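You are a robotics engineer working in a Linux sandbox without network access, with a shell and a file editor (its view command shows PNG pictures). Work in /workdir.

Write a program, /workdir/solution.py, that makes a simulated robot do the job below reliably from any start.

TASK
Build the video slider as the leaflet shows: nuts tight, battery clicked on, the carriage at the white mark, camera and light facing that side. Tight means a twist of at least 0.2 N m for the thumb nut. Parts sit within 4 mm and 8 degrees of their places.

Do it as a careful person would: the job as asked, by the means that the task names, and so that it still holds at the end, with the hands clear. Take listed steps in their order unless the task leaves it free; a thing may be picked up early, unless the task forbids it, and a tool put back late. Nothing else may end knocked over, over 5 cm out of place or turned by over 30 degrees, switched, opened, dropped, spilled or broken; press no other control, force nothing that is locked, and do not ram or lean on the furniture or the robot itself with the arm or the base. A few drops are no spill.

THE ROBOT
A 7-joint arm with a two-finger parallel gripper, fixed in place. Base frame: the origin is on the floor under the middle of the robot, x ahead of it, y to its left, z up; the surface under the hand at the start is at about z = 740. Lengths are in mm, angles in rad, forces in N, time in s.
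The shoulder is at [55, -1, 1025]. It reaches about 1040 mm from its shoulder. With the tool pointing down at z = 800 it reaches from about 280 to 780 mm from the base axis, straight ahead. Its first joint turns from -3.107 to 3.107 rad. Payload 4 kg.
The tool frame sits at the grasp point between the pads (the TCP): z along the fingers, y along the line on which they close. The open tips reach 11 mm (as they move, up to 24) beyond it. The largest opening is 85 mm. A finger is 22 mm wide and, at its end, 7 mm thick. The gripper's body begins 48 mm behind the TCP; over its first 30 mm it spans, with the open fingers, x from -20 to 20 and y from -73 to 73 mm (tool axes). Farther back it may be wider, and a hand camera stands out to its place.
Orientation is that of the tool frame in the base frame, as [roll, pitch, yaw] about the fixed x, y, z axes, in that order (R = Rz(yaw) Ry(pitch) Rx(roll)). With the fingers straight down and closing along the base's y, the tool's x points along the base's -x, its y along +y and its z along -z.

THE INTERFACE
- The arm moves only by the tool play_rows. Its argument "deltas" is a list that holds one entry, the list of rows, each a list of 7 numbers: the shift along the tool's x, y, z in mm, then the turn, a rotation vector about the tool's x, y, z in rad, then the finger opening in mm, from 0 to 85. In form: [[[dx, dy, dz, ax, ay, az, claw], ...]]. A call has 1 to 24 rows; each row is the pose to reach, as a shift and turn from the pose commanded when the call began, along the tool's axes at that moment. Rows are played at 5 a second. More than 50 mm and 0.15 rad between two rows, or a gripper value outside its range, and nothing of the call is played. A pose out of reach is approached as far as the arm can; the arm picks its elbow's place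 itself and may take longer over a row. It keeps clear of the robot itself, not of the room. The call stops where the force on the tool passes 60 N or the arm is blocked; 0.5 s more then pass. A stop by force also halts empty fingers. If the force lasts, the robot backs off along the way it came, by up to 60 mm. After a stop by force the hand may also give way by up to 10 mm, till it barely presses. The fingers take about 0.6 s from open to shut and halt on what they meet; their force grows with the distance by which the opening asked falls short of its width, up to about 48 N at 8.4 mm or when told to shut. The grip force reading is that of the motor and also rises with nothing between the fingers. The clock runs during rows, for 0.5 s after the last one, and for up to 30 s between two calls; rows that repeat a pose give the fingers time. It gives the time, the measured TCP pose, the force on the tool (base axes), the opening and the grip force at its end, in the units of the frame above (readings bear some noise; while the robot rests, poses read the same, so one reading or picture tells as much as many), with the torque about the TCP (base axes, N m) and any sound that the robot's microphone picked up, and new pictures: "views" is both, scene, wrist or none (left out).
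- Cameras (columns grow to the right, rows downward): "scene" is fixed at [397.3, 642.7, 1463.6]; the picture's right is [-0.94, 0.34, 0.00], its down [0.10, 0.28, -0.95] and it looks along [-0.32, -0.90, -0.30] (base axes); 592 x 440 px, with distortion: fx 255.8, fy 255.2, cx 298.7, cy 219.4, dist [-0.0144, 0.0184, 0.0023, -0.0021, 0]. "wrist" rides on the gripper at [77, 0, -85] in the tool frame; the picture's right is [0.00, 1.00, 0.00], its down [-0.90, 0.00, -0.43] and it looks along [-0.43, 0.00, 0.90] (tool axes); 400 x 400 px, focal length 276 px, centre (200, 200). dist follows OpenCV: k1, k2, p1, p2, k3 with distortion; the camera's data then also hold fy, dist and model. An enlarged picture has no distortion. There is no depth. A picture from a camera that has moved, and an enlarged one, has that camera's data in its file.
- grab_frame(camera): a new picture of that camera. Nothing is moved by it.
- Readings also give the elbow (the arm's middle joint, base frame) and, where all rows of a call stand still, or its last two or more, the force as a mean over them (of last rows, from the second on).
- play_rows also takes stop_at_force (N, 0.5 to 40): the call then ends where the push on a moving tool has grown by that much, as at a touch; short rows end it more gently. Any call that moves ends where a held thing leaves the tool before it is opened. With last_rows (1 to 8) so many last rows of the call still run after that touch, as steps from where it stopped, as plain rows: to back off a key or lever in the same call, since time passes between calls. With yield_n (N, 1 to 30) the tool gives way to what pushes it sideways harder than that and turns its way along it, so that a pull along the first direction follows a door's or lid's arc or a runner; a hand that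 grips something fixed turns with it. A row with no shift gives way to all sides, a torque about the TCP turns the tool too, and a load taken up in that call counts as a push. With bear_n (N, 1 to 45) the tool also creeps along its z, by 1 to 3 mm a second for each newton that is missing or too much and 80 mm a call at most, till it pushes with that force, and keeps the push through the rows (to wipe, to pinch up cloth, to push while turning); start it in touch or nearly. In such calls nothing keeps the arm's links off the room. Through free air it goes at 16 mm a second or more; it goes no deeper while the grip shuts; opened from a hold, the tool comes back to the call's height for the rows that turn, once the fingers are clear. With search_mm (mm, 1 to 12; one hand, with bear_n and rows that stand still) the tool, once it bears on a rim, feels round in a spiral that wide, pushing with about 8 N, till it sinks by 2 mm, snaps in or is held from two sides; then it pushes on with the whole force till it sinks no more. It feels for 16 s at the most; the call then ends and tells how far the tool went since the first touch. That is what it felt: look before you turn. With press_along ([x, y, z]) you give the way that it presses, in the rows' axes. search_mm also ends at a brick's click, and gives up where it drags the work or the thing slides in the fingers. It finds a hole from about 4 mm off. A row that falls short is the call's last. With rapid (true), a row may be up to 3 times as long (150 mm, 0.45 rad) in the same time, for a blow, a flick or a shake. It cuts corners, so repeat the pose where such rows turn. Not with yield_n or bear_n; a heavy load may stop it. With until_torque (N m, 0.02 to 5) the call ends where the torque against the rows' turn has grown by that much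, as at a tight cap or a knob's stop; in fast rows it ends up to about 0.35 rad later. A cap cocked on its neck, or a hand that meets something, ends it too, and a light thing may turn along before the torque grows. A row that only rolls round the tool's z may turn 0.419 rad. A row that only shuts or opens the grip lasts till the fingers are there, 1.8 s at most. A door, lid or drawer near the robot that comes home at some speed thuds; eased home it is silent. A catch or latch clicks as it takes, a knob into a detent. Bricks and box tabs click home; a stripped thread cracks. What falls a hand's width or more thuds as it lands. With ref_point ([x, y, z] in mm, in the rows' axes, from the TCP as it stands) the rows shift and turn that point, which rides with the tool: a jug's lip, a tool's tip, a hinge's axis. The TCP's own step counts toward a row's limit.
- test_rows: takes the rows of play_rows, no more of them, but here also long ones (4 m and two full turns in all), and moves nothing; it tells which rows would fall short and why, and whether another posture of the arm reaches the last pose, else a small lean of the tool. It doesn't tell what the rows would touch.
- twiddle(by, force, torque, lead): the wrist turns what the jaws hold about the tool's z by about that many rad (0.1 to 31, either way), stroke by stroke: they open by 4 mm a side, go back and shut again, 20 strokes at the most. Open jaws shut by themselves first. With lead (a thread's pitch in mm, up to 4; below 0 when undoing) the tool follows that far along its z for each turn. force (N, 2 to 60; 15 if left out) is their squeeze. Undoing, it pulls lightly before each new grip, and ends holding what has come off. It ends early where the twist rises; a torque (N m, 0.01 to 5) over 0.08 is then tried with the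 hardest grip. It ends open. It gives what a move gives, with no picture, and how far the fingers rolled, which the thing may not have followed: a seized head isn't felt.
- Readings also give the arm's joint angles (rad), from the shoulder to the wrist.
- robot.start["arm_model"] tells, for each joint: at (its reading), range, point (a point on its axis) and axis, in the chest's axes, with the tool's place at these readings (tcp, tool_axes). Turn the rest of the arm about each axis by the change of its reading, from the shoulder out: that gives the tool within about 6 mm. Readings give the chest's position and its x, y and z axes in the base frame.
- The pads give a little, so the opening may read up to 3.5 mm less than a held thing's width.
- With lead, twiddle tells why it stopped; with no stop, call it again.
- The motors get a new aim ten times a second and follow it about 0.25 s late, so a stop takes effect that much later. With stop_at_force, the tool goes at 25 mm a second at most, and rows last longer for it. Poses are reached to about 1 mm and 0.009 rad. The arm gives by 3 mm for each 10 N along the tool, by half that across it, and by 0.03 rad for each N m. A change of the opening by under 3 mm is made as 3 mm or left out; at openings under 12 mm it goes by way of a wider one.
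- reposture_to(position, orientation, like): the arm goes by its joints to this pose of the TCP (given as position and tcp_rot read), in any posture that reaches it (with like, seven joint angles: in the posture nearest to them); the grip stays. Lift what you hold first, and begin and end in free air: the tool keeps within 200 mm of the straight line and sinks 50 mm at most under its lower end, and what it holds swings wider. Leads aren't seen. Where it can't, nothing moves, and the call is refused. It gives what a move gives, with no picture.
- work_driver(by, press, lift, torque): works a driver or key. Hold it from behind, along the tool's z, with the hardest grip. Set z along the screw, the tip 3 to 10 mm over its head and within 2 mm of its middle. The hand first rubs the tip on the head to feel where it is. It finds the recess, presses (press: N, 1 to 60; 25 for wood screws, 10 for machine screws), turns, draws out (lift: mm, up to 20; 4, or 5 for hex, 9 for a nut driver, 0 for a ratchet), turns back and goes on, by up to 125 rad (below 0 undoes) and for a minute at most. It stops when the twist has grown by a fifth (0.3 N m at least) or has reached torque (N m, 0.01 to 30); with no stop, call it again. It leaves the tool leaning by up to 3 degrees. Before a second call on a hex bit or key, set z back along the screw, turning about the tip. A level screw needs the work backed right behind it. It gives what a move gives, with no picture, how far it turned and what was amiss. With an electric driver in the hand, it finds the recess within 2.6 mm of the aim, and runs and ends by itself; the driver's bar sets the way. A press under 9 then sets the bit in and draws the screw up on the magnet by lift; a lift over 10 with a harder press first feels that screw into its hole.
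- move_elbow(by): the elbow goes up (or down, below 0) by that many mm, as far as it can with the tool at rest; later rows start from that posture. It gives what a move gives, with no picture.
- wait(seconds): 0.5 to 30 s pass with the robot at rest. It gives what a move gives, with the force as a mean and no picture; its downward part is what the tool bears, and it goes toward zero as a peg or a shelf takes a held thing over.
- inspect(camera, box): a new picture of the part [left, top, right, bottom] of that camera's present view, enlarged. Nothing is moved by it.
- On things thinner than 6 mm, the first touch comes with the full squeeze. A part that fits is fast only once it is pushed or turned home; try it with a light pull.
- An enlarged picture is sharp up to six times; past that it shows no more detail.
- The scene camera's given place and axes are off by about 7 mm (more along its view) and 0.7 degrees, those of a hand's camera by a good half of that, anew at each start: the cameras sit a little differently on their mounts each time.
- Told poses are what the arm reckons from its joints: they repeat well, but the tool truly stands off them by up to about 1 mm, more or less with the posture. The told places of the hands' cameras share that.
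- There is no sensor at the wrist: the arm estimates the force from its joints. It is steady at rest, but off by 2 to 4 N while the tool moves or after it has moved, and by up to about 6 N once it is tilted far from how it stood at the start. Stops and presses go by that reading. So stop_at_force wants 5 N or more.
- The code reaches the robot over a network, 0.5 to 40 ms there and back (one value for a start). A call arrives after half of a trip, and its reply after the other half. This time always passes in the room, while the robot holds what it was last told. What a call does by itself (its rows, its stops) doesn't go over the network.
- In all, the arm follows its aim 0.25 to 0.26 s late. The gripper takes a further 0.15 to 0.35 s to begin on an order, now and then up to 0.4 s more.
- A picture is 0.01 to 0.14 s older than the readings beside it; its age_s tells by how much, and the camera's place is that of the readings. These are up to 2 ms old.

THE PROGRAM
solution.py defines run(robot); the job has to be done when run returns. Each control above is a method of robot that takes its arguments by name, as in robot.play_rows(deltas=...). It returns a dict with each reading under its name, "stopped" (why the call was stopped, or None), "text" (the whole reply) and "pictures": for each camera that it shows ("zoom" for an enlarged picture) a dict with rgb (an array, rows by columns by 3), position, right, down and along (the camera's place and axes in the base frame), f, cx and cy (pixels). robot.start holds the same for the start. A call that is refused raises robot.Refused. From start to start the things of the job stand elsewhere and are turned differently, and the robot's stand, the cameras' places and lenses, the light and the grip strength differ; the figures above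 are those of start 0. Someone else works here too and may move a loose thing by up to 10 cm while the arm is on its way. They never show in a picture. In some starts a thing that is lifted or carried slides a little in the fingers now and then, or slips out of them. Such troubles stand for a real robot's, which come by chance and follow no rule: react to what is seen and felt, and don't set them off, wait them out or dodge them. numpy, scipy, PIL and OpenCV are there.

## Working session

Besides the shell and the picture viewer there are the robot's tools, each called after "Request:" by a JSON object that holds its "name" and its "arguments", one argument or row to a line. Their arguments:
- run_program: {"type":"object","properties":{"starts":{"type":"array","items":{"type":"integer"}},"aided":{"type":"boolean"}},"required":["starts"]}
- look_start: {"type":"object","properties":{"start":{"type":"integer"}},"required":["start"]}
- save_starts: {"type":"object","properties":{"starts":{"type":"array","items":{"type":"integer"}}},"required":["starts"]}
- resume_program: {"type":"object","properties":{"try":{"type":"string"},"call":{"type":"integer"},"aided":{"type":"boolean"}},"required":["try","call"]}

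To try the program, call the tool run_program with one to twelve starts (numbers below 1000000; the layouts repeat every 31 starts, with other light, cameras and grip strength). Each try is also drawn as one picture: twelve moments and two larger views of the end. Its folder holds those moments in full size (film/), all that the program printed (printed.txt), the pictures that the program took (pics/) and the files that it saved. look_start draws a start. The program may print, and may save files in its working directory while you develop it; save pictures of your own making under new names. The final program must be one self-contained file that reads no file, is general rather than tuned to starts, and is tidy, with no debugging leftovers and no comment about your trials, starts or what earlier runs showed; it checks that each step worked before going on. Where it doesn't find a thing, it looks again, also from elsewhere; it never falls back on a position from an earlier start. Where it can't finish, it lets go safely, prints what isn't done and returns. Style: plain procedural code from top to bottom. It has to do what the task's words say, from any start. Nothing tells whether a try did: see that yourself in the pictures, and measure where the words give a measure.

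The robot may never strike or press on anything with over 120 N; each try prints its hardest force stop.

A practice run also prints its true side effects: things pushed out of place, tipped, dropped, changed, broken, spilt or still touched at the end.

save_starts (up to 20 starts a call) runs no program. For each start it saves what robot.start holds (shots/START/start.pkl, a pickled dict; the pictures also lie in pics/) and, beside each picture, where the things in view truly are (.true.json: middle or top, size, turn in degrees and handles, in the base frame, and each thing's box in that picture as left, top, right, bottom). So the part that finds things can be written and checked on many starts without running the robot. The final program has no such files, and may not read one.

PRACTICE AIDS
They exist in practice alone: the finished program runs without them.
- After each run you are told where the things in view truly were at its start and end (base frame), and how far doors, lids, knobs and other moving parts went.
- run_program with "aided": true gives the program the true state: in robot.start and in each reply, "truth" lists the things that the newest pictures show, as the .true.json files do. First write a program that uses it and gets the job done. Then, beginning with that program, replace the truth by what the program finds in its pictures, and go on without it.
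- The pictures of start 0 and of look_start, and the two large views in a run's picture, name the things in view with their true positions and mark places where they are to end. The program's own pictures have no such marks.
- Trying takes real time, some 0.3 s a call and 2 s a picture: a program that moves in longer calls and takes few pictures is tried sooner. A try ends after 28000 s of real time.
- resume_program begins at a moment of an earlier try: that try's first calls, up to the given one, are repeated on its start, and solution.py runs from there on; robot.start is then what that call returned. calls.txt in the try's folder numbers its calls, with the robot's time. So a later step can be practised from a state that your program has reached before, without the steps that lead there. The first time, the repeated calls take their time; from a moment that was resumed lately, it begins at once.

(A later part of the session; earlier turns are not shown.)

```bash
cd /workdir && cat src/00_head.py src/10_geometry.py src/20_parts.py src/30_arm.py
```

```text
"""Builds the video slider that the leaflet shows.

Every part has a small model of boxes and drums. The hand camera finds the parts
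by fitting the models' edges to its pictures. Each part is then gripped, measured
again in the fingers and over its seat, set in, and looked at once more.
Lengths are in mm, angles in rad, forces in N. Poses are 4x4 matrices.
"""
from functools import lru_cache
from operator import itemgetter
from types import SimpleNamespace

import cv2
import numpy as np
from scipy.spatial import KDTree
from scipy.spatial.transform import Rotation

TURN = 2 * np.pi
BENCH = 740.0

# Hue ranges in degrees; the other colours are shades of grey.
HUES = {'red': (-22, 11), 'wood': (5, 38), 'orange': (17, 40), 'yellow': (30, 64), 'gold': (30, 66),
        'lime': (62, 105), 'teal': (160, 195), 'blue': (195, 232), 'purple': (250, 295)}
COLOURS = [*HUES, 'grey', 'dark', 'white']

state = SimpleNamespace()


class Trouble(Exception):
    """A step did not work as it should."""


# ---------------------------------------------------------------- poses

X, Y, Z = np.eye(3)
inv = np.linalg.inv
norm = np.linalg.norm
first = itemgetter(0)


def unit(v):
    return v / np.maximum(norm(v, axis=-1, keepdims=True), 1e-9)


def wrap(angle):
    return (angle + np.pi) % (2 * np.pi) - np.pi


def pose(place=(0, 0, 0), turn=(0, 0, 0)):
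    """A 4x4 pose from a place and a rotation vector."""
    T = np.eye(4)
    T[:3, :3] = cv2.Rodrigues(np.array(turn, float))[0]
    T[:3, 3] = place
    return T


def turn_of(T):
    return Rotation.from_matrix(T[:3, :3]).as_rotvec()


def yaw_of(T):
    return np.arctan2(T[1, 0], T[0, 0])


def moved(T, shift=(0, 0, 0), turn=(0, 0, 0)):
    """T shifted, and turned about its own origin, both in base axes."""
    return pose(T[:3, 3] + shift, turn) @ pose(-T[:3, 3]) @ T


def apply(T, points):
    return points @ T[:3, :3].T + T[:3, 3]


def swing(a, b):
    """The shortest turn that takes direction a to direction b."""
    axis = np.cross(a, b)
    return unit(axis) * np.arctan2(norm(axis), a @ b)


def bearing(angle):
    return np.array([np.cos(angle), np.sin(angle), 0.0])


# ---------------------------------------------------------------- shapes
# A shape is convex. It has planes (normal, offset) that bound it, skin points
# (place, normal) and edge points (place, the two normals that meet there,
# rounding radius, weight of the edge where it is not on the silhouette).

def spaced(low, high, step):
    count = max(1, int((high - low) / step + 0.63))
    return low + (high - low) * (np.arange(count) + 0.5) / count


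def box(xs, ys, zs, colour='grey', rounding=0.3, step=2.0):
    """Each extent is a pair of bounds, or a width that is centred on zero."""
    span = np.array([s if np.ndim(s) else (-s / 2, s / 2) for s in (xs, ys, zs)], float)
    span.sort(axis=1)
    axes = np.eye(3)
    planes, edges, skin = [], [], []
    for i, j, k in ((0, 1, 2), (1, 2, 0), (2, 0, 1)):
        for side in (0, 1):
            n = axes[i] * (2 * side - 1)
            face = axes[i] * span[i, side]
            planes.append([*n, n @ face])
            skin += [[*(face + axes[j] * a + axes[k] * b), *n]
                     for a in spaced(*span[j], 2.5 * step) for b in spaced(*span[k], 2.5 * step)]
            for other in (0, 1):
                m = axes[j] * (2 * other - 1)
                corner = face + axes[j] * span[j, other] - rounding * (n + m)
                edges += [[*(corner + axes[k] * a), *n, *m, rounding, 1 / (1 + 8 * rounding ** 2)]
                          for a in spaced(span[k, 0] + rounding, span[k, 1] - rounding, step)]
    return SimpleNamespace(planes=np.array(planes), edges=np.array(edges), skin=np.array(skin), colour=colour)


def drum(diameter, low, high, colour='grey', axis=2, middle=(0, 0, 0), step=2.0):
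    w, u, v = np.roll(np.eye(3), -axis, axis=0)
    middle, r = np.array(middle, float), diameter / 2

    def out(a):
        return np.cos(a) * u + np.sin(a) * v

    planes = [[*w, high + middle @ w], [*-w, -low - middle @ w]]
    planes += [[*out(a), 0.98 * r + middle @ out(a)] for a in spaced(0, TURN, TURN / 16)]
    edges = [[*(middle + h * w), *out(a), *out(a + TURN / 8), r, 0]
             for a in spaced(0, TURN, TURN / 8) for h in spaced(low, high, step)]
    skin = [[*(middle + r * out(a) + h * w), *out(a)] for a in spaced(0, TURN, 5 / r) for h in spaced(low, high, 5)]
    for h, n in ((low, -w), (high, w)):
        edges += [[*(middle + r * out(a) + h * w), *n, *out(a), 0, 1] for a in spaced(0, TURN, min(2 / r, 0.3))]
        skin += [[*(middle + s * out(a) + h * w), *n] for s in spaced(0, r, 5) for a in spaced(0, TURN, 5 / s)]
    return SimpleNamespace(planes=np.array(planes), edges=np.array(edges), skin=np.array(skin), colour=colour)


def dome(diameter, height, colour):
    """The upper half of a ball whose middle is at that height."""
    def out(a, b):
        return np.cos(b) * bearing(a) + np.sin(b) * Z

    middle, r = height * Z, diameter / 2
    normals = [out(a, b) for a in spaced(0, TURN, 0.6) for b in (0.2, 0.7, 1.2)]
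    planes = [[*-Z, -height]] + [[*n, 0.92 * r + n @ middle] for n in normals]
    edges = [[*middle, *out(a, 0), *Z, r, 0] for a in spaced(0, TURN, 2 / r)]
    skin = [[*(middle + r * n), *n] for n in normals]
    return SimpleNamespace(planes=np.array(planes), edges=np.array(edges), skin=np.array(skin), colour=colour)


def rim(shape, normal=Z):
    """Only the outline of one face of a shape: the mouth of a hole, or a print."""
    one, other = (shape.edges[:, i:i + 3] @ normal > 0.99 for i in (3, 6))
    return SimpleNamespace(planes=None, edges=shape.edges[one | other], skin=shape.skin[:0], colour=None)


def unseen(shape):
    """A box that only takes up room."""
    return SimpleNamespace(planes=shape.planes, edges=shape.edges[:0], skin=shape.skin[:0], colour=None)


def corners_of(planes):
    """The corners of a box."""
    return np.array(np.meshgrid(*planes[:, 3].reshape(3, 2) * (-1, 1))).reshape(3, -1).T


def distance(solids, points):
    """How far the points lie outside all the solids; below zero inside."""
    return np.min([(points @ s[:, :3].T - s[:, 3]).max(axis=-1) for s in solids], axis=0)


def model(*shapes):
    """Shapes joined to one body, without the edges that lie flush or inside."""
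    solids = [s.planes for s in shapes if s.planes is not None]
    edges = []
    for shape in shapes:
        e = shape.edges
        others = [s for s in solids if s is not shape.planes]
        if shape.planes is not None and others:
            n, m = e[:, 3:6], e[:, 6:9]
            corner = e[:, :3] + e[:, 9:10] * np.where(e[:, 10:] > 0, n + m, unit(n + m))
            beyond, left, right = (distance(others, corner + 0.3 * (a * n + b * m)) < 0
                                   for a, b in ((1, 1), (1, -1), (-1, 1)))
            e = e[beyond.astype(int) == left.astype(int) + right]
        edges.append(e)
    edges = np.vstack(edges)
    skin = np.vstack([s.skin for s in shapes])
    colours = np.array([COLOURS.index(s.colour) for s in shapes for _ in s.skin])
    bare = distance(solids, skin[:, :3] + 0.5 * skin[:, 3:]) > 0
    cloud = np.vstack([skin[bare, :3], edges[:, :3] + edges[:, 9:10] * unit(edges[:, 3:6] + edges[:, 6:9])])
    middle = (cloud.min(axis=0) + cloud.max(axis=0)) / 2
    bulk = np.vstack([cloud] + [corners_of(s.planes) for s in shapes if not len(s.edges)])
    low, high = bulk.min(axis=0), bulk.max(axis=0)
    return SimpleNamespace(solids=solids, edges=edges, skin=skin[bare], colours=colours[bare], cloud=cloud, low=low,
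                           high=high, middle=middle, radius=norm(bulk - middle, axis=1).max(), templates={})


def hidden(solids, points, eye):
    """Which points have one of the solids between them and the eye."""
    rays = eye - points
    result = np.zeros(len(points), bool)
    for s in solids:
        speed = rays @ s[:, :3].T + 1e-12
        at = (s[:, 3] - 0.05 - points @ s[:, :3].T) / speed
        enter = np.where(speed < 0, at, 0).max(axis=1, initial=0)
        result |= enter < np.where(speed > 0, at, 1).min(axis=1, initial=1)
    return result


def contour(body, eye):
    """The edge points of a body that the eye sees, the directions across them, and their weights."""
    e = body.edges
    sight = eye - e[:, :3]
    a = (sight * e[:, 3:6]).sum(axis=1) - e[:, 9]
    b = (sight * e[:, 6:9]).sum(axis=1) - e[:, 9]
    facing = (a * b < 0) | ((a > 0) & (b > 0) & (e[:, 10] > 0))
    e, a, b = e[facing], a[facing, None], b[facing, None]
    n, m, rounding, outline = e[:, 3:6], e[:, 6:9], e[:, 9:10], a * b < 0
    normal = unit(np.where(outline, abs(b) * n + abs(a) * m, n + m))
    points = e[:, :3] + rounding * normal
    sideways = np.cross(unit(np.cross(n, m)), unit(points - eye))
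    across = np.where(outline, normal, unit(sideways))
    weight = np.where(outline[:, 0], 1.0, e[:, 10]) * norm(sideways, axis=1)
    seen = ~hidden(body.solids, points + 0.6 * rounding * (e[:, 10:] > 0) * unit(n + m), eye)
    return points[seen], across[seen], weight[seen]


# ---------------------------------------------------------------- the parts
# A part's origin is under its middle, with z up as it sits in the slider.
# The base's x runs along the rods, and its white mark is on the -y side.

SIDES = (1, -1)
STUD_X = 159.2
ROD_Y = 18.0
LONG = 150.0  # a body of a greater radius is looked at end by end

# How far a rough pose may be off: three shifts and three turns.
FLAT = (15, 15, 0.5, 0.003, 0.003, 0.3)
LEANING = (15, 15, 1.0, 0.05, 0.05, 0.3)
LOOSE = (15, 15, 4.0, 0.15, 0.15, 0.3)
ANY_WAY = (10, 10, 10, 0.3, 0.3, 0.3)


def spins(count, axis=Z, flip_at=None):
    """The poses in which a part looks the same: turns about an axis, and perhaps end for end."""
    result = [pose(turn=axis * TURN * k / count) for k in range(count)]
    if flip_at is not None:
        result += [T @ pose(2 * flip_at * axis, np.roll(axis, 1) * np.pi) for T in result]
    return result


def grip(height, across, width, depths, cost=0.0, x=0.0, y=0.0):
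    """Two opposite faces to hold about that place, and how far beyond it the finger tips may go."""
    return SimpleNamespace(middle=np.array([x, y, height]), across=across, width=width, depths=depths, cost=cost)


def kind(body, alike, grips=(), count=1, heights=(0.0,), squeeze=9.0, play=FLAT, stiff=False, leans=()):
    """A sort of part. A stiff one is a push fit.

    The heights are those over the bench at which a loose, upright one may be.
    The leans are slanting directions in the part that may point up once it has fallen.
    """
    return SimpleNamespace(body=body, alike=alike, grips=grips, count=count, squeeze=squeeze, play=play, stiff=stiff,
                           stances=[pose(Z * (BENCH + height)) for height in heights], leans=leans)


def grooved(length, slab, ribs, colour):
    """A slab with three ribs, between which the two rods lie."""
    return [box(length, 58.8, slab, colour), box(length, 20, ribs, colour),
            *(box(length, (26.1 * s, 29.4 * s), ribs, colour) for s in SIDES)]


def pocket(x, length, width, top, y=0.0):
    return rim(box((x - length / 2, x + length / 2), (y - width / 2, y + width / 2), (0, top), rounding=0))


def socket():
    return rim(box(13, 13, (0, 1), rounding=0), -Z)


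KINDS = {
    'carriage': kind(
        model(*grooved(190, (6, 25.4), (0, 6), 'blue'), pocket(0, 37, 37, 25.4), pocket(46, 11, 30.8, 25.4),
              *(pocket(80 * s, 12.9, 12.9, 25.4) for s in SIDES), rim(drum(21.3, 0, 25.4, middle=(-48, 0, 0)))),
        spins(1), [grip(14, Y, 58.8, (8, 4, 0, -3), abs(x) / 10, x) for x in (0, 30, -30)]),
    'base': kind(
        model(box(356, 80, (0, 11.8), 'dark', 0.8, 3), pocket(0, 12.2, 14.4, 12, y=-33.1),
              *(box((172.2 * s, 178 * s), 60, (11.8, 37.6), 'dark', 0.5) for s in SIDES),
              *(drum(6, 11.8, 60.5, middle=(STUD_X * s, 0, 0)) for s in SIDES)),
        spins(1)),
    'leaflet': kind(
        model(box(420, (0, 150), (-2, 0), 'white', 0, 6), unseen(box(420, (0, 297), (-150, -2), step=50)),
              unseen(box(420, (150, 297), (-2, 0), step=50))),
        spins(1), count=0),
    'stand': kind(
        model(box(120, 110, (0, 19.6), 'wood', step=3), pocket(-35.5, 12, 32.3, 19.6, y=-30)), spins(1)),
    'rod': kind(
        model(drum(15, -151, 151, axis=0, step=18), drum(15, -171, -151, axis=0), drum(15, 151, 171, axis=0)),
        spins(24, X, 0), [grip(0, Y, 15, (5.5, 4, 2.5))], 2, (7.5, 19.3)),
    'rack': kind(
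        model(box(188, 12, (0, 6), 'wood', step=4), *(box((94 * s, 106 * s), 84, (0, 12), 'wood', 1) for s in SIDES),
              *(box((94 * s, 106 * s), (y, y + 4), (12, 20), 'wood', 1) for s in SIDES for y in (-36, -16, 12, 32))),
        spins(2), count=0),
    'windscreen': kind(
        model(drum(32, 0, 30.4, 'yellow'), dome(31.6, 29.4, 'yellow'), rim(drum(17, 0, 1), -Z)),
        spins(24), [grip(19, Y, 32, (9, 5, 1))], squeeze=5.0),
    'riser': kind(
        model(box(36, 36, (0, 24), 'gold', 1.5), box(12, 12, (24, 32), 'grey', 0.6)),
        spins(4), [grip(16, Y, 36, (6, 3, 0)), grip(16, Z, 32, (6, 2), 3)], leans=[8 * X - 12 * Z]),
    'drive': kind(
        model(box(10, 30, (0, 52), 'purple', 2)),
        spins(2, flip_at=26),
        [grip(38, Y, 30, (10, 5, 2, -2, -5)), grip(38, X, 10, (10, 5, 0), 0.1), grip(26, Z, 52, (2, -5), 3)]),
    'battery': kind(
        model(box(44, 26, (0, 18), 'teal', 2.3)),
        spins(2, flip_at=9), [grip(10, Y, 26, (6, 3, 0)), grip(11, X, 44, (5, 3, 0), 1), grip(9, Z, 18, (6, 0), 2)]),
    'level': kind(
        model(drum(20, 0.3, 15.8, 'lime'), rim(drum(4.7, 0, 15.8))),
        spins(24), [grip(11, Y, 20, (4, 2, 0.5)), grip(6, Y, 20, (1, 0), 2), grip(8, Z, 15.5, (4, 1), 2)]),
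    'clamp': kind(
        model(*grooved(24, (6.4, 15.5), (0, 6.4), 'red'), rim(drum(7.5, 0, 15.5)), rim(drum(7.5, 0, 15.5), -Z)),
        spins(2), [grip(9.5, Y, 58.8, (6, 3, 0.5)), grip(9.5, X, 24, (6, 3, 0.5), 1), grip(5, Y, 58.8, (2, 0.5), 2),
                   *(grip(9.5, X, 24, (3, 0.5), 2.5, y=19 * s) for s in SIDES), grip(7.75, Z, 15.5, (4, -3), 3)], 2),
    'camera': kind(
        model(box(58, 36, (0, 43.6), 'white'), drum(28.5, -30.7, -18, 'dark', 1, (0, 0, 23.7)),
              *(box((22.9 * s, 25.4 * s), 24, (43.6, 47.5), 'white') for s in SIDES), socket()),
        spins(1), [grip(28, X, 58, (14, 8, 2)), grip(23.7, Y, 48.7, (10, 4, -2), 2.5, y=-6.35),
                   grip(21.8, Z, 43.6, (4, -2), 3)], leans=[12.7 * s * X + 14.7 * Y for s in SIDES]),
    'light': kind(
        model(box(46, 26, (0, 43.8)), box(46, (-20.5, -13), (0, 4)), socket(),
              *(box((19.8 * s, 23 * s), (-17.4, -13), (4, 43.8)) for s in SIDES),
              *(box((16.1 * s, 23 * s), (-20.5, -17.4), (4, 43.8)) for s in SIDES)),
        spins(1), [grip(28, X, 46, (14, 8, 2)), grip(28, Y, 26, (12, 6), 0.6), grip(21.9, Z, 43.8, (4, -2), 3),
                   *(grip(24, Y, 33.5, (9, 5), 3, 19 * s, -3.75) for s in SIDES)]),
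    'saddle': kind(
        model(*grooved(24, (0, 12.7), (12.7, 19.5), 'grey'), rim(drum(7.3, 0, 19.5)), rim(drum(7.3, 0, 19.5), -Z)),
        spins(2), [grip(11, Y, 58.8, (7, 4, 1)), grip(8, Y, 58.8, (2,), 2), grip(10, X, 24, (6, 3, 0), 3),
                   *(grip(7, X, 24, (3, 1), 4, y=19 * s) for s in SIDES), grip(9.75, Z, 19.5, (4, -3), 4)], 2),
    'microphone': kind(
        model(box(22, 22, (0, 21.8), 'dark'), drum(16, 21.8, 58.3), rim(drum(13, 0, 59.8)), socket()),
        spins(4), [*(grip(44, bearing(k * TURN / 24), 16, (14, 8, 2, -4), 0.1 * min(k, 6 - k)) for k in range(6)),
                   grip(11, Y, 22, (6, 0), 4), grip(29.5, Z, 59, (5, 2), 4)]),
    'nut': kind(
        model(drum(26.1, 5, 16.2, 'dark'), drum(16, 0, 5, 'dark'), rim(drum(7.8, 0, 16.2))),
        spins(24), [grip(10, Y, 26, (6, 4, 1)), grip(12.5, Y, 26, (4,), 0.7), grip(3, Y, 26, (5.5, 4), 2),
                    grip(8.1, Z, 16.2, (4, -2), 3)], 2, leans=[Z - X]),
    'post': kind(
        model(box(12, 12, (0, 70), 'grey', 0.7)),
        spins(4, flip_at=35), [grip(56, Y, 12, (12, 6, 2, -2, -4.5)), grip(35, Z, 70, (3, 0), 3)], 2, (4.7, 0.0),
        play=LEANING),
    'filter': kind(
        model(box(38.6, 3.2, (0, 56), 'orange', 0.5, 1.2)),
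        spins(2, flip_at=28), [grip(50, Y, 3.2, (7, 4, 2)), grip(28, X, 38.6, (0.5, -7.7, -13.4), 3)],
        heights=(4.6, 0.0), play=LEANING, stiff=True),
}


# ---------------------------------------------------------------- the hand

def tip_of(opening):
    """How far the finger tips reach beyond the TCP."""
    return 24.0 - 55 * (1 - np.sqrt(1 - ((opening / 2 - 5.5) / 57.15) ** 2))


@lru_cache(maxsize=None)
def hand_at(opening):
    """The hand in the tool frame: its pads, its fingers with the pads, and all of it."""
    def pair(xs, inner, outer, zs):
        return [box(xs, (inner * s, outer * s), zs, rounding=0, step=5) for s in SIDES]

    half, tip = opening / 2, tip_of(opening)
    pads = pair(22, half, half + 7.3, (tip - 37, tip))
    links = [*pair(18, half + 7.3, half + 14, (tip - 37, tip - 6)), *pair(39, half, half + 27, (tip - 50, tip - 37)),
             *pair(39, 0.8 * half, min(half + 34, 73), (tip - 60, tip - 50)), box(76, 76, (-70, -62), step=8)]
    palm = [box(40, 124 + opening / 4, (-92, tip - 60), step=8), box(84, 84, (-170, -72), step=12),
            box((35, 105), 46, (-128, -72), step=8), box((30, 80), 98, (-175, -128), step=12),
            box(98, 98, (-365, -170), step=20)]
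    return SimpleNamespace(pads=model(*pads), fingers=model(*pads, *links), rest=model(*links, *palm))


def hand(opening):
    return hand_at(int(round(min(max(opening, 0), 85))))


# ---------------------------------------------------------------- the arm

UPPER_ARM, FOREARM, HAND_LENGTH = 421.0, 314.0, 310.0
FULL_STRETCH = 731.0
CRUISE = BENCH + 95


def note(reply):
    state.tool = pose(reply['position'], Rotation.from_euler('xyz', reply['tcp_rot']).as_rotvec())
    state.roll, state.opening = reply['joint angles'][6], reply['opening']
    sound = reply.get('heard') or ''
    state.clicked = (state.clicked or 'snap' in sound or 'click' in sound) and 'pop' not in sound
    return reply


def azimuth(place):
    return np.arctan2(place[1] - state.shoulder[1], place[0] - state.shoulder[0])


def posture(T):
    """For poses of the tool: how far the wrist is from the shoulder, and its three angles, with the elbow up."""
    axis = T[..., :3, 2]
    wrist = T[..., :3, 3] - HAND_LENGTH * axis - state.shoulder
    stretch, out = norm(wrist, axis=-1), unit(wrist * (1, 1, 0))
    side = out[..., [1, 0, 2]] * (-1, 1, 0)
    cosine = (FOREARM ** 2 + stretch ** 2 - UPPER_ARM ** 2) / (2 * FOREARM * stretch)
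    pitch = (np.arcsin(wrist[..., 2] / stretch) - np.arccos(np.clip(cosine, -1, 1)))[..., None]
    forearm, under = np.cos(pitch) * out + np.sin(pitch) * Z, np.sin(pitch) * out - np.cos(pitch) * Z
    x, y, z = np.einsum('...i,...ij->j...', forearm, T[..., :3, :3])
    return SimpleNamespace(stretch=stretch, swivel=np.arctan2((side * axis).sum(axis=-1), (under * axis).sum(axis=-1)),
                           bend=np.arctan2(np.hypot(x, y), z), roll=np.arctan2(y, x))


def strain(T):
    """How awkward poses of the tool are for the arm; endless where they cannot be reached."""
    p = posture(T)
    possible = (250 < p.stretch) & (p.stretch < FULL_STRETCH) & (p.bend < 1.95) & (abs(p.swivel) < 1.2)
    cost = np.maximum(p.stretch - 690, 0) ** 2 / 2500 + 2 * np.maximum(abs(p.roll) - 2.3, 0) ** 2 + 0.4 * p.swivel ** 2
    return cost + np.where(possible & (abs(p.roll) < 2.8), 0, np.inf)


def tool_pose(place, tilt, twist):
    """The tool pointing down, twisted off the arm's bearing, and then tilted by a rotation vector."""
    return pose(place, tilt) @ pose(turn=Z * (azimuth(place) + twist)) @ pose(turn=X * np.pi)


def attitude(T, roll):
    """Place, tilt and twist of a pose of the tool. Its last joint tells in which round the twist is."""
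    tilt = swing(-Z, T[:3, 2])
    twist = yaw_of(pose(turn=-tilt) @ T) - azimuth(T[:3, 3])
    return np.array([*T[:3, 3], *tilt, roll + wrap(twist - roll)])


def leg(start, end, speed):
    """The rows from one attitude to another, with a soft start and end."""
    change = end - start
    turning = norm(change[3:6]) + abs(change[6]) + 1.3 * abs(wrap(azimuth(end) - azimuth(start)))
    count = int(np.ceil(1.5 * max(5 * norm(change[:3]) / speed, turning / 0.14)))
    shares = np.arange(1, count + 1) / max(count, 1)
    return [tool_pose(a[:3], a[3:6], a[6]) for a in start + np.outer(shares ** 2 * (3 - 2 * shares), change)]


def play(path, **options):
    """Takes the tool through the poses. Gives the last reply; a stop that was not asked for is trouble."""
    for begin in range(0, len(path), 24):
        steps = [inv(state.aim) @ T for T in path[begin:begin + 24]]
        rows = [[float(v) for v in (*D[:3, 3], *turn_of(D), state.claw)] for D in steps]
        reply = note(state.robot.play_rows(deltas=[rows], **options))
        state.aim = state.tool if reply['stopped'] else state.aim @ steps[-1]
        log_stop(reply, options)
        if reply['stopped']:
            if not options:
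                raise Trouble(f"a move was stopped ({reply['stopped']})")
            break
    return reply


def glide(goal, speed=80.0, rest=1, **options):
    """Goes straight to a pose nearby."""
    start = attitude(state.aim, state.roll)
    return play(leg(start, attitude(goal, start[6]), speed) + [goal] * rest, **options)


def set_claw(opening):
    state.claw = float(np.clip(opening, 0, 85))
    return play([state.aim] * 5)


def trim(strict=True):
    """Rows count from the commanded pose. This moves the idea of it toward where the free tool really is."""
    error = inv(state.aim) @ state.tool
    reached = norm(error[:3, 3]) < 8 and norm(turn_of(error)) < 0.06
    log_short(reached, error)
    state.aim = state.aim @ pose(error[:3, 3] / 2, turn_of(error) / 2) if reached else state.tool
    if strict and not reached:
        raise Trouble('the arm fell short of its aim')


# ---------------------------------------------------------------- keeping clear

def gap_to(body, T, others):
    """The least distance from a body to the others (body, pose); 40 stands for plenty."""
    gap, points, middle = 40.0, apply(T, body.cloud), apply(T, body.middle)
    for other, U in others:
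        if norm(apply(U, other.middle) - middle) < body.radius + other.radius + gap:
            local = (points - U[:3, 3]) @ U[:3, :3]
            local = local[(np.maximum(other.low - local, local - other.high) < gap).all(axis=1)]
            if len(local):
                gap = min(gap, distance(other.solids, local).min(),
                          distance(body.solids, apply(inv(T) @ U, other.cloud)).min())
    return gap


def lowest(body, T):
    return (body.cloud @ T[2, :3]).min() + T[2, 3]


def carried(T):
    """What moves with the tool at that pose, as (body, pose)."""
    shape = hand(state.opening)
    return [(shape.pads, T), (shape.rest, T)] + ([(state.held.body, T @ state.hold)] if state.held else [])


def room(T):
    others = blockers_of(state.held)
    return min(min(gap_to(body, U, others), lowest(body, U) - BENCH) for body, U in carried(T))


def within_reach(T):
    """The pose, drawn in as far as the arm needs."""
    while posture(T).stretch > FULL_STRETCH + 2 and norm((T[:3, 3] - state.shoulder)[:2]) > 300:
        T = moved(T, -bearing(azimuth(T[:3, 3])))
    return T


def raised(a, height):
    """An attitude lifted until the hand and its load are over that height."""
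    T = tool_pose(a[:3], a[3:6], a[6])
    T = moved(T, Z * max(0, height - min(lowest(*item) for item in carried(T))))
    return attitude(within_reach(T), a[6])


def travel(goal, strict=True):
    """Goes up, across and down to a pose, no higher than is needed to keep clear of everything."""
    start, end = attitude(state.aim, state.roll), attitude(goal, posture(goal).roll)
    speed = 170.0 if state.held else 235.0
    wanted = min(15, room(state.aim) - 1, room(goal) - 1)
    floor = BENCH if norm((end - start)[:2]) < 60 else CRUISE
    clearance, best = -np.inf, []
    for height in np.arange(floor, BENCH + 340, 30):
        stops = [start, raised(start, height), raised(end, height), end]
        path = [T for a, b in zip(stops, stops[1:]) for T in leg(a, b, speed)] + [goal]
        least = min(room(T) for T in path)
        if least > clearance + 0.5:
            clearance, best = least, path
        if clearance >= wanted:
            break
    if clearance < min(wanted, 2):
        raise Trouble('no free way was found')
    play(best + [goal])
    trim(strict)


def cheapest(options, extra):
    """The best of the options (cost, item), where a slow, further cost is worked out only as far as needed."""
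    best = (np.inf, None)
    for cost, item in sorted(options, key=first):
        if cost >= best[0]:
            break
        cost += extra(item)
        if cost < best[0]:
            best = (cost, item)
    return best
```

```bash
cd /workdir && cat src/60_handle.py
```

```text
# ---------------------------------------------------------------- choosing a grip

STEEPEST = 1.2
LEAST_BITE = 0.7
SKEWS = [lean * X + twist * Z for lean in (0, 0.12, -0.12, 0.25, -0.25) for twist in (0, 0.25, -0.25)]


def ways_to_hold(body, grips):
    """Poses of the tool in a part's frame in which the pads meet two of its faces, as (cost, grip, bite, pose)."""
    for g in grips:
        upright = X if g.across[2] else Z
        faces = body.cloud - g.middle
        faces = faces[abs(abs(faces @ g.across) - g.width / 2) < 0.8]
        for angle in np.arange(48) * TURN / 48:
            z = np.cos(angle) * upright + np.sin(angle) * np.cross(g.across, upright)
            nearest = (faces @ z)[abs(faces @ np.cross(g.across, z)) < 10.3].min(initial=np.inf)
            for rank, depth in enumerate(g.depths):
                for y in (g.across, -g.across) if depth - nearest > LEAST_BITE else ():
                    T = pose(g.middle + z * (depth - tip_of(g.width)))
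                    T[:3, :3] = np.column_stack([np.cross(y, z), y, z])
                    yield g.cost + 0.3 * rank, g, depth - nearest, T


def crowding(T, width, opening, others):
    """How tight it is for the hand to open and shut at that pose; endless where it would touch."""
    cost = 0.0
    for shape in (hand(width), hand(opening)):
        for body, least, wanted in ((shape.pads, 1.0, 3.5), (shape.rest, 2.0, 9.0)):
            gap = lowest(body, T) - BENCH
            gap = gap if gap < least else min(gap, gap_to(body, T, others))
            if gap < least:
                return np.inf
            cost += 0.6 * (max(wanted - gap, 0) / (wanted - least)) ** 2
    return cost


def clutter(places, pictures):
    """For places on the bench, how far the pictures agree that something unknown lies there."""
    votes, views, others = np.zeros(len(places)), np.full(len(places), 0.3), blockers_of(state.held)
    for picture in pictures:
        seen, pixels = unblocked(picture, places, others), project(picture, places)
        tinted = sample(colour_masks(picture), pixels) >> COLOURS.index('grey') & 1 == 0
        votes += seen & (tinted | (sample(edge_mask(picture), pixels) > 0))
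        views += seen
    return votes / views


def plan_grip(part, targets=None, lift=20, steepest=STEEPEST, pictures=(), skews=SKEWS[:1], source=None, grips=None):
    """The best way to take a part from where it lies, and on to one of the targets if there are any; else None.

    A skew is a turn of the tool off the part's faces, which the shutting fingers take out of it.
    """
    others = blockers_of(part)
    sources, goals = (part.T if source is None else source) @ np.array(part.alike), np.array(targets)

    def ends(poses, hold, limit, lift):
        tools = poses @ hold
        tilts = np.arccos(np.clip(-tools[:, 2, 2], -1, 1))
        usable = (tilts < limit) & (abs(tools[:, 2, 1]) < 0.8)
        if not usable.any():
            return []
        costs = strain(np.array([tools, pose(lift * Z) @ tools])).max(axis=0) + 1.5 * tilts ** 2 + 6 * tools[:, 2, 1] ** 2
        return [(cost, U) for cost, U in zip(costs[usable], poses[usable]) if cost < np.inf]

    def taking(way, U, opening):
        T, width, cloud = U @ way.approach, way.grip.width, part.body.cloud
        cost = crowding(T, width, opening, others)
        if (cost == np.inf or distance(hand(width).rest.solids, apply(inv(way.hold), cloud)).min() < -0.5
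                or distance(hand(opening).pads.solids, apply(inv(way.approach), cloud)).min() < 1.5):
            return np.inf
        tips = apply(T, hand(opening).pads.cloud) * (1, 1, 0) + Z * BENCH
        misses = sum(abs(M[:3, 1] @ T[:3, 1]) > 0.9 and M[:3, 2] @ T[:3, 2] > 0.95 for M in part.misses)
        return cost + 2 * clutter(tips, pictures).mean() + misses ** 2

    def tightness(way):
        width = way.grip.width
        takes = [(c + extra, (U, width + spare)) for c, U in way.takes for spare, extra in ((15, 0), (8, 0.4))]
        cost, best = cheapest(takes, lambda entry: taking(way, *entry))
        way.source, way.opening = best or (None, None)
        if cost == np.inf or not targets:
            return cost - way.ease
        more, way.target = cheapest(way.puts, lambda U: crowding(U @ way.hold, width, width + 7, others))
        return cost + more - way.ease

    options = []
    for cost, g, bite, hold in ways_to_hold(part.body, grips or part.kind.grips):
        puts = ends(goals, hold, steepest, lift) if targets else [(0.0, None)]
        for skew in (s for s in skews if puts and bite - norm(s) * min(g.width / 2, 12) > LEAST_BITE):
            approach = hold @ pose(tip_of(g.width) * Z, skew) @ pose(-tip_of(g.width) * Z)
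            takes = ends(sources, approach, STEEPEST, 25)
            if takes:
                ease = min(takes, key=first)[0] + min(puts, key=first)[0]
                way = SimpleNamespace(grip=g, hold=hold, approach=approach, takes=takes, puts=puts, ease=ease)
                options.append((cost + ease + 3 * norm(skew), way))
    way = cheapest(options, tightness)[1]
    log_plan(part, way, pictures)
    return way


# ---------------------------------------------------------------- taking a part

# How a part may lie off its known pose in the fingers: (doubt, slide, reach, play), with z pointing down.
# Once it is lifted it may have slid between the pads, rolled between them or, less likely, moved any way.
FRESH_GRIP = [(0.0, 0, 1.0, (0.8, 0.6, 0.15, 0.004, 0.008, 0.004)),
              (0.05, 0, 2.5, (1.5, 0.6, 0.15, 0.004, 0.008, 0.004)),
              (0.3, 0, 6.0, (4.0, 0.6, 2.0, 0.006, 0.15, 0.006))]
LIFTED = [(0.0, 0, 1.0, (0.1, 0.15, 0.5, 0.002, 0.005, 0.002)),
          *((0.1 + slide ** 2 / 2000, slide, 1.5, (0.2, 0.15, 1.5, 0.002, 0.01, 0.002)) for slide in range(-4, 15, 2)),
          (0.15, 0, 3.0, (0.3, 0.15, 0.5, 0.002, 0.005, 0.2)),
          *((0.22, slide, 2.5, (2.0, 0.15, 2.0, 0.004, 0.1, 0.004)) for slide in (0, 4, 8)),
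          (0.25, 0, 6.0, (4.0, 0.15, 4.0, 0.004, 0.15, 0.05))]


def refit(part):
    """Checks from close by that a part is still there, and notes its pose."""
    pictures, others = [past_load(photograph(apply(part.T, part.body.cloud), 8))], blockers_of(part)
    T = fit_around(part.body, part.T, pictures, (1, 1, 0.2, 0.002, 0.002, 0.5 / part.body.radius), others, 1.5)
    found = support(part.body, T, pictures, others)
    log_fit('refit', part, found.edges, T, pictures, others, found.shown, (inv(part.T) @ T)[:3, 3])
    if found.shown > 0.1 and (found.edges < 0.35 or found.colours < 0.25):
        raise Trouble(f'the {part.name} is no longer where it was')
    if part.body.radius < LONG:
        shift(part, T)


def squared(hold, g):
    """A part's pose in the tool frame, once the pads have centred it and lie flat on it."""
    middle, across = apply(hold, g.middle), hold[:3, :3] @ g.across
    return pose(middle * (1, 0, 1), swing(across, Y * np.sign(across[1]))) @ pose(-middle) @ hold


def gripping():
    return state.opening > max(state.held.grip.width - 4, 0.6)


def check_grip():
    if not gripping():
        raise Trouble(f'the {state.held.name} has slipped out')


def ungrasp(way):
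    set_claw(way.opening)
    glide(within_reach(moved(state.aim, way.back)))


def grasp(part, way):
    """Comes down on a part in the plane of the pads, and shuts the fingers on it."""
    def give_up(reason):
        part.misses.append(state.aim)
        ungrasp(way)
        raise Trouble(f'the fingers {reason} the {part.name}')

    shift(part, way.source)
    T, width = part.T @ way.approach, way.grip.width
    up = Z - T[2, 1] * T[:3, 1]
    way.back = up / up[2] * (apply(part.T, part.body.cloud)[:, 2].max() + 9 - lowest(hand(way.opening).pads, T))
    set_claw(way.opening)
    travel(within_reach(moved(T, way.back)))
    refit(part)
    if glide(part.T @ way.approach, stop_at_force=9)['stopped']:
        give_up('met something at')
    trim()
    set_claw(width - part.kind.squeeze)
    log('grip', part.name, 'opening', state.opening, 'width', width)
    if not max(width - 4.5, 0.6) < state.opening < width + 2.5 + 15 * norm(turn_of(inv(way.hold) @ way.approach)):
        give_up('missed')


def take(part, way):
    """Grips a part and lifts it clear of whatever it stands in."""
    grasp(part, way)
    state.held, state.hold, part.grip = part, squared(inv(state.tool) @ part.T, way.grip), way.grip
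    look_at_hold(FRESH_GRIP)
    part.depth = next((h for h in range(0, 60, 4) if gap_to(part.body, moved(part.T, h * Z), blockers_of(part)) > 2), 15)
    glide(within_reach(moved(state.aim, max(part.depth + 6, 24) * Z)), 40, 0)
    check_grip()


def measure_hold(picture, cases=LIFTED):
    """Notes how the part sits in the fingers."""
    part, others = state.held, blockers_of(state.held)
    if part.body.radius > LONG:
        return
    down = unit(-picture.tool[2, :3] * (1, 0, 1))
    best = (-1.0, None)
    for doubt, slide, reach, play in cases:
        if 1 - doubt > best[0]:
            hold = pose(slide * down) @ state.hold
            about = picture.tool @ pose(apply(hold, part.grip.middle), swing(Z, down))
            T = fit(part.body, picture.tool @ hold, [picture], play, others, np.geomspace(reach, 0.4, 7), about)
            best = max(best, (support(part.body, T, [picture], others).edges - doubt, T), key=first)
    log_hold(picture, best)
    state.hold = inv(picture.tool) @ best[1]


def look_at_hold(cases=LIFTED):
    measure_hold(photograph(apply(state.tool @ state.hold, state.held.body.cloud), 9), cases)


# ---------------------------------------------------------------- setting a part down

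def over(target, height):
    """The pose of the tool that holds the part that high over its target."""
    return moved(target, height * Z) @ inv(state.hold)


def height_over(target):
    return (state.tool @ state.hold)[2, 3] - target[2, 3]


def let_go():
    """Eases off the push, opens the fingers a little and draws them up."""
    part = state.held
    glide(moved(state.aim, max(state.tool[2, 3] - state.aim[2, 3] - 0.7, 0) * Z), 30)
    part.T, state.held = state.tool @ state.hold, None
    set_claw(max(part.grip.width + 7, 12))
    rise = apply(part.T, part.body.cloud)[:, 2].max() + 10 - lowest(hand(state.opening).pads, state.tool)
    glide(within_reach(moved(state.aim, rise * Z)), 50, 0)


def sight_seat(host, seat, entry):
    """Measures the held part and its host in the same picture. Gives the seat's pose, or None if it is gone."""
    part, mouth = state.held, (host.T @ seat)[:3, 3] + entry * Z
    about = apply(host.T, host.body.cloud)
    about = about[norm(about - mouth, axis=1) < 55]
    picture = photograph(np.vstack([about, apply(state.tool @ state.hold, part.body.cloud)]), 4)
    measure_hold(picture)
    others = blockers_of(host, part) + [(part.body, picture.tool @ state.hold)]
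    T = fit_around(host.body, host.T, [picture], (1, 1, 0.1, 0.001, 0.001, 0.001), others, about=pose(mouth))
    found = support(host.body, T, [picture], others)
    log_fit('host', host, found.edges, T, [picture], others, found.shown, apply(T @ inv(host.T), mouth) - mouth)
    if found.shown > 0.05 and found.edges > 0.5:
        return T @ seat
    return host.T @ seat if found.shown < 0.1 else None


def push_home(target):
    """Pushes a push fit on, step by step, until it is at its seat or the push is firm."""
    for _ in range(24):
        push = glide(moved(state.aim, -3 * Z), 20)['wrist_force'][2]
        log_miss('forced', target)
        if push > 40 or push > 18 and height_over(target) < 1 or height_over(target) < -3 or not gripping():
            return


def lower(target, entry, rings=((0.9, 5, 2),)):
    """Lowers the held part into its seat, and tells whether it went in.

    Where it lands on the rim, it is lifted and tried a little aside, on rings (radius, tries, stride).
    """
    aside = [radius * bearing(k * stride * TURN / count) for radius, count, stride in rings for k in range(count)]
    for offset in [0 * X] + aside:
        goal = moved(target, offset)
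        glide(over(goal, entry + 2.5), 50, 2)
        trim()
        log_miss('above', goal)
        glide(over(goal, entry - 4.5), 12, stop_at_force=12)
        log_miss('landed', goal)
        before = entry
        while before > 2 and height_over(target) < before - 1.2 and gripping():
            before = height_over(target)
            glide(over(goal, -3), 35, stop_at_force=14)
            log_miss('pushed', goal)
        if state.held.kind.stiff and height_over(target) < entry - 5:
            push_home(goal)
        check_grip()
        if height_over(target) < np.clip(entry - 5, min(2, 0.55 * entry), 9):
            return True
        glide(over(goal, max(entry, height_over(target)) + 2.5), 30, 0)
        look_at_hold()
    return False


def set_in(host, seat, turn, entry):
    """Takes the held part to its seat on the host. turn is the one of its like poses that it goes in with."""
    rings = ((0.9, 5, 2), (1.8, 11, 3))
    for attempt in range(3):
        if attempt:
            locate(host)
        travel(within_reach(over(host.T @ seat @ turn, entry + 20)))
        check_grip()
        target = sight_seat(host, seat, entry)
        if target is None and attempt:
            target = host.T @ seat
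        if target is not None and lower(target @ turn, entry, rings[:attempt + 1]):
            return let_go()
    raise Trouble(f'the {state.held.name} does not go in')


def free_spots(count=6, cell=4.0):
    """The roomiest places on the bench among the things of the job, within easy reach."""
    middle = state.shoulder * (1, 1, 0) + 480 * bearing(state.ahead) + BENCH * Z
    line = np.arange(-220, 220, cell)
    places = middle + np.array(np.meshgrid(line, line, [0.0])).reshape(3, -1).T
    free = np.zeros((len(line), len(line)), np.uint8)
    cv2.fillConvexPoly(free, np.round((state.work_area - places[0, :2]) / cell).astype(np.int32), 1)
    taken = clutter(places, look_around(middle)) > 0.45
    for body, T in blockers_of(state.held):
        outline = cv2.convexHull(np.round((apply(T, body.cloud) - places[0])[:, :2] / cell).astype(np.int32))
        cv2.fillConvexPoly(free, outline, 0)
    space = cell * cv2.distanceTransform(np.pad(free & ~taken.reshape(free.shape), 1), cv2.DIST_L2, 5)[1:-1, 1:-1]
    merit = np.minimum(space.ravel(), 80) - 0.1 * abs(norm((places - state.shoulder)[:, :2], axis=1) - 500)
    spots = []
    for _ in range(count):
        spots.append(places[merit.argmax()])
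        log('spot', spots[-1], space.ravel()[merit.argmax()])
        merit[norm(places - spots[-1], axis=1) < 30] = -np.inf
    return spots


def set_down(target):
    travel(within_reach(over(target, 20)))
    check_grip()
    look_at_hold()
    glide(over(target, -1.5), 25, stop_at_force=14)
    let_go()


def berths(part):
    """Sets of poses for a part on free spots of the bench, the most useful set first.

    Best is upright. Next is on its side across the arm's bearing, where the hand can lean farthest to stand it up.
    """
    def placed(stances, count):
        poses = [pose(spot * (1, 1, 0), (azimuth(spot) + a) * Z) @ pose(-apply(T, part.body.middle) * (1, 1, 0)) @ T
                 for spot in spots for T in stances for a in np.arange(count) * TURN / count]
        return [T for T in poses if gap_to(part.body, T, blockers_of(part)) > 4]

    spots, stances = free_spots(), [T for T in resting(part.kind) if abs(T[2, :3]).max() > 0.99]
    upright, square = placed(stances[:1], 12), placed(stances, 4)
    lying = [T for T in square if abs(T[:3, 2] @ bearing(azimuth(T[:3, 3]) + TURN / 4)) > 0.9]
    yield upright
    yield from ([T] for T in lying if plan_grip(part, upright, source=T))
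    yield lying
    yield square


def stage(part, pictures):
    """Moves a part to a free spot of the bench, and tells whether that was possible."""
    for skews in (SKEWS[:1], SKEWS):
        for wanted in berths(part) if plan_grip(part, skews=skews) else ():
            way = plan_grip(part, wanted, pictures=pictures, skews=skews) if wanted else None
            if way:
                take(part, way)
                set_down(way.target)
                return True
    return False


def loose_near(body, T, apart):
    """The loose parts that are within a hand's breadth of a body, the nearest first."""
    loose = [t for t in state.things if t.kind.grips and t.host is None and t.T is not None and t is not apart]
    gaps = [(distance(body.solids, apply(inv(T) @ t.T, t.body.middle)), t) for t in loose if t.body.radius < LONG]
    return [t for gap, t in sorted(gaps, key=first) if gap < 130]


def make_way(part, target):
    """Moves those loose parts aside that the hand could not get at once the part is at its target."""
    for other in loose_near(part.body, target, part):
        lying = part.T
        part.T = moved(target, 4 * unit((other.T - target)[:3, 3] * (1, 1, 0)) + 4 * Z)
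        hemmed_in = not plan_grip(other)
        part.T = lying
        if hemmed_in and other.kind.play is FLAT:
            stage(other, locate(other))


def clear_away(other, part):
    """Takes a loose part out of the way of another; the big carriage is only shifted. Tells whether it could."""
    pictures = locate(other)
    if other.name != 'carriage':
        return stage(other, pictures)

    def leeway(shifted):
        T = moved(other.T, shifted)
        return min(gap_to(other.body, T, [(part.body, part.T)]), 5 * gap_to(other.body, T, blockers_of(other, part)))

    best = max(patch(84, 7), key=lambda shifted: leeway(shifted) - 0.08 * norm(shifted))
    way = plan_grip(other, [moved(other.T, best)], pictures=pictures) if norm(best) > 6 else None
    if way:
        take(other, way)
        set_down(way.target)
    return bool(way)


def hinders(other, part):
    """Whether the part could be gripped if that other one were gone."""
    lying, other.T = other.T, None
    way = plan_grip(part)
    other.T = lying
    return bool(way)


def fetch(part, targets, lift):
    """Takes a part so that it can go to one of the targets, and gives that target.

    A part that lies too far off or on its side is first stood on a free spot, and so is one that is in its way.
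    """
    for attempt in range(6):
        pictures = locate(part)
        for other in state.things if part.fell and not attempt else ():
            loose = other is not part and other.T is not None and not other.host and other.name != 'leaflet'
            if loose and gap_to(part.body, part.T, [(other.body, other.T)]) < 10:
                examine(other, other.T)
        way = plan_grip(part, targets, lift, 0.6, pictures)
        if way:
            take(part, way)
            return way.target
        neighbours = [t for t in loose_near(part.body, part.T, part) if t.kind.play is FLAT]
        culprits = [] if plan_grip(part) else (t for t in neighbours if hinders(t, part))
        if not (any(clear_away(t, part) for t in culprits) or stage(part, pictures)
                or any(clear_away(t, part) for t in neighbours)):
            break
    raise Trouble(f'the {part.name} cannot be gripped')
```

```bash
cd /workdir && ls runs/023_start68 | head -30; sed -n '1141,1146p;1168,1174p;1182,1188p' runs/023_start68/calls.txt | cut -c1-400; cat dev/devlog.py
```

```text
calls.txt
film
film.png
fits.pkl
log.txt
pics
printed.txt
solution.py
state_1010.pkl
state_1045.pkl
state_1092.pkl
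state_1133.pkl
state_118.pkl
state_1192.pkl
state_276.pkl
state_301.pkl
state_341.pkl
state_388.pkl
state_415.pkl
state_440.pkl
state_492.pkl
state_590.pkl
state_647.pkl
state_676.pkl
state_704.pkl
state_822.pkl
state_911.pkl
state_937.pkl
state_962.pkl
state_986.pkl
1141 2603.3 s inspect
1142 2605.7 s play_rows
1143 2607.7 s play_rows
1144 2609.8 s play_rows
1145 2611.8 s play_rows
1146 2613.1 s play_rows
1168 2681.3 s inspect
1169 2683.7 s play_rows
1170 2685.7 s play_rows
1171 2687.8 s play_rows
1172 2690.1 s play_rows
1173 2691.5 s play_rows
1174 2695.0 s play_rows
1182 2714.4 s inspect
1183 2716.9 s play_rows
1184 2719.1 s play_rows
1185 2721.2 s play_rows
1186 2723.1 s play_rows
1187 2724.5 s play_rows
1188 2728.0 s play_rows


# ======================= development only
import pickle, time, traceback, os
np.set_printoptions(suppress=True, precision=2, linewidth=220)
DEV = SimpleNamespace(calls=0, time=0.0, records=[], truth={}, last=None, t0=time.time(), n=0, pics=0)


class Counting:
    def __init__(self, robot):
        self.robot, self.start, self.Refused = robot, robot.start, robot.Refused

    def __getattr__(self, name):
        def call(**kw):
            r = getattr(self.robot, name)(**kw)
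            DEV.calls += 1
            DEV.time = r.get('time', DEV.time) or DEV.time
            DEV.last = r if 'wrist_force' in r else DEV.last
            DEV.pics += len(r.get('pictures') or ())
            if r.get('truth'): DEV.truth = r['truth']
            if 'sound' in r['text'].lower() or 'hear' in r['text'].lower(): log('SOUND', {k: v for k, v in r.items() if 'sound' in k or 'hear' in k} or r['text'])
            return r
        return call


def fmt(v):
    if isinstance(v, (float, np.floating)): return f'{v:.2f}'
    if isinstance(v, np.ndarray): return '[' + ' '.join(f'{x:.2f}'.rstrip('0').rstrip('.') for x in v.ravel()) + ']'
    if isinstance(v, (list, tuple)): return '(' + ' '.join(fmt(x) for x in v) + ')'
    return str(v)


def log(*a):
    with open('log.txt', 'a') as f: print(f'#{DEV.calls} {DEV.time:.0f}s', *[fmt(v) for v in a], file=f)


def log_stop(reply, options):
    if reply['stopped'] and not options: log('STOP', reply['stopped'], reply['text'])


def log_short(reached, e):
    p = posture(state.aim)
    if not reached: log('SHORT', e[:3, 3], turn_of(e), p.stretch, p.swivel, p.bend, p.roll, np.array(DEV.last['joint angles']))


def log_picture(p):
    p.call, p.index, p.folder = DEV.calls, DEV.pics - 1, os.getcwd()


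def brief(p):
    return {k: v for k, v in vars(p).items() if k not in ('smooth', 'cache')}


def name_of(body):
    return next(n for n, k in KINDS.items() if k.body is body)


def true_error(part, T):
    names = {'base': 'slider base', 'rod': 'slider rod', 'camera': 'mini camera'}
    m = apply(T, part.body.middle)
    e = [m - t['centre'] for t in DEV.truth if names.get(part.name, part.name) in t['name']]
    return min(e, key=norm) if e else ''


def log_fit(tag, part, found, T, pictures, others, *more, quiet=False):
    DEV.n += 1
    with open('fits.pkl', 'ab') as f:
        pickle.dump(dict(n=DEV.n, tag=tag, name=part.name, q=found, T=T, before=part.T, pictures=[brief(p) for p in pictures], mount=state.mount,
                         cast=state.cast, others=[(name_of(b), U) for b, U in others]), f)
    if not quiet: log(f'fit{DEV.n}', tag, part.name, 'q', found, T[:3, 3].round(1), *more, true_error(part, T))


def log_hold(picture, best):
    H = inv(picture.tool) @ best[1]; m = state.held.grip.middle
    d = apply(H, m) - apply(state.hold, m); r = (turn_of(H @ inv(state.hold)) * 1000).round()
    log_fit('hold', state.held, *best, [picture], blockers_of(state.held), quiet=True)
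    log(f'fit{DEV.n} hold', 'SLID' if norm(d) > 1.2 or norm(r) > 25 or best[0] < 0.45 else 'firm', state.held.name, best[0], d.round(1), r, 'true', tool_error(picture))


def tool_error(picture):
    e = true_error(state.held, picture.tool @ state.hold)
    return e if isinstance(e, str) else (-e @ picture.tool[:3, :3]).round(1)


def log_plan(part, way, pictures):
    if not pictures and way: return
    if way is None: return log('plan', part.name, 'none')
    A, B = way.source @ way.approach, way.target @ way.hold
    log('plan', part.name, 'skew', turn_of(inv(way.hold) @ way.approach), 'width', way.grip.width, 'open', way.opening, 'tcp', way.hold[:3, 3], 'tilt', np.arccos(min(1, -A[2, 2])), np.arccos(min(1, -B[2, 2])),
        'roll', posture(A).roll, posture(B).roll, 'stretch', round(posture(A).stretch), round(posture(B).stretch))


def log_miss(tag, goal, reply=None):
    E = inv(goal) @ state.tool @ state.hold
    log(tag, E[:3, 3], (turn_of(E) * 1000).round(), 'F', DEV.last['wrist_force'], 'op', state.opening, (reply['stopped'] or '')[:60] if reply else '')


def log_sides(results):
    if len(results) > 2: log('sides', *[x for s, q, T in sorted(results, key=first)[::-1][:5] for x in (round(s, 1), q, T[2, :3].round(1), '|')])


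def log_mark(tag):
    log('=====', tag, f'real {time.time() - DEV.t0:.0f} cpu {time.process_time():.0f}')
    index = {id(t): k for k, t in enumerate(state.things)}
    snap = dict(calls=DEV.calls, mount=state.mount, cast=state.cast, gaps=state.camera_gaps, ahead=state.ahead, claw=state.claw, aim=state.aim,
                things=[(t.name, t.T, index.get(id(t.host)), t.seat) for t in state.things], built={k: index[id(t)] for k, t in state.built.items()},
                overview=[brief(p) for p in getattr(state, 'overview', [])], extra={k: getattr(state, k) for k in ('work_area', 'home', 'centre') if hasattr(state, k)})
    pickle.dump(snap, open(f'state_{DEV.calls}.pkl', 'wb'))


def log_begin():
    if RESUME:
        snap = pickle.loads(RESUME)
        vars(state).update(mount=snap['mount'], cast=snap['cast'], camera_gaps=snap['gaps'], ahead=snap['ahead'], claw=snap['claw'], aim=snap['aim'], **snap['extra'])
        state.things = [thing(n, T) for n, T, _, _ in snap['things']]
        for t, (_, _, h, seat) in zip(state.things, snap['things']):
            t.host, t.seat = None if h is None else state.things[h], seat
        state.overview = []
        state.centre = getattr(state, 'centre', state.things[1].T[:3, 3])
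        for m in snap.get('overview', []):
            files = sorted((f for f in os.listdir(m['folder'] + '/pics') if f.endswith('.png') and not f.startswith('000_')), key=lambda f: int(f.split('_')[0]))
            state.overview.append(SimpleNamespace(**m, cache={}, smooth=cv2.GaussianBlur(cv2.imread(m['folder'] + '/pics/' + files[m['index']])[..., ::-1].astype(np.float32), (0, 0), .8)))
        state.built = {k: state.things[i] for k, i in snap['built'].items()}
        globals()['survey'] = lambda: None
        for k in state.built: STEPS.pop(k, None)


plain_run = run


def run(robot):
    robot = Counting(robot)
    if RESUME:
        DEV.calls = pickle.loads(RESUME)['calls']; DEV.pics = len(robot.start.get('pictures') or ())
        robot.start = {'arm_model': {'point': [[60, 0, 0]]}, **robot.start, 'pictures': robot.grab_frame(camera='wrist')['pictures']}
    try:
        (experiment if 'experiment' in globals() else plain_run)(robot)
    except Exception:
        log('CRASH', traceback.format_exc())
        print('CRASH', traceback.format_exc()[-300:])
```

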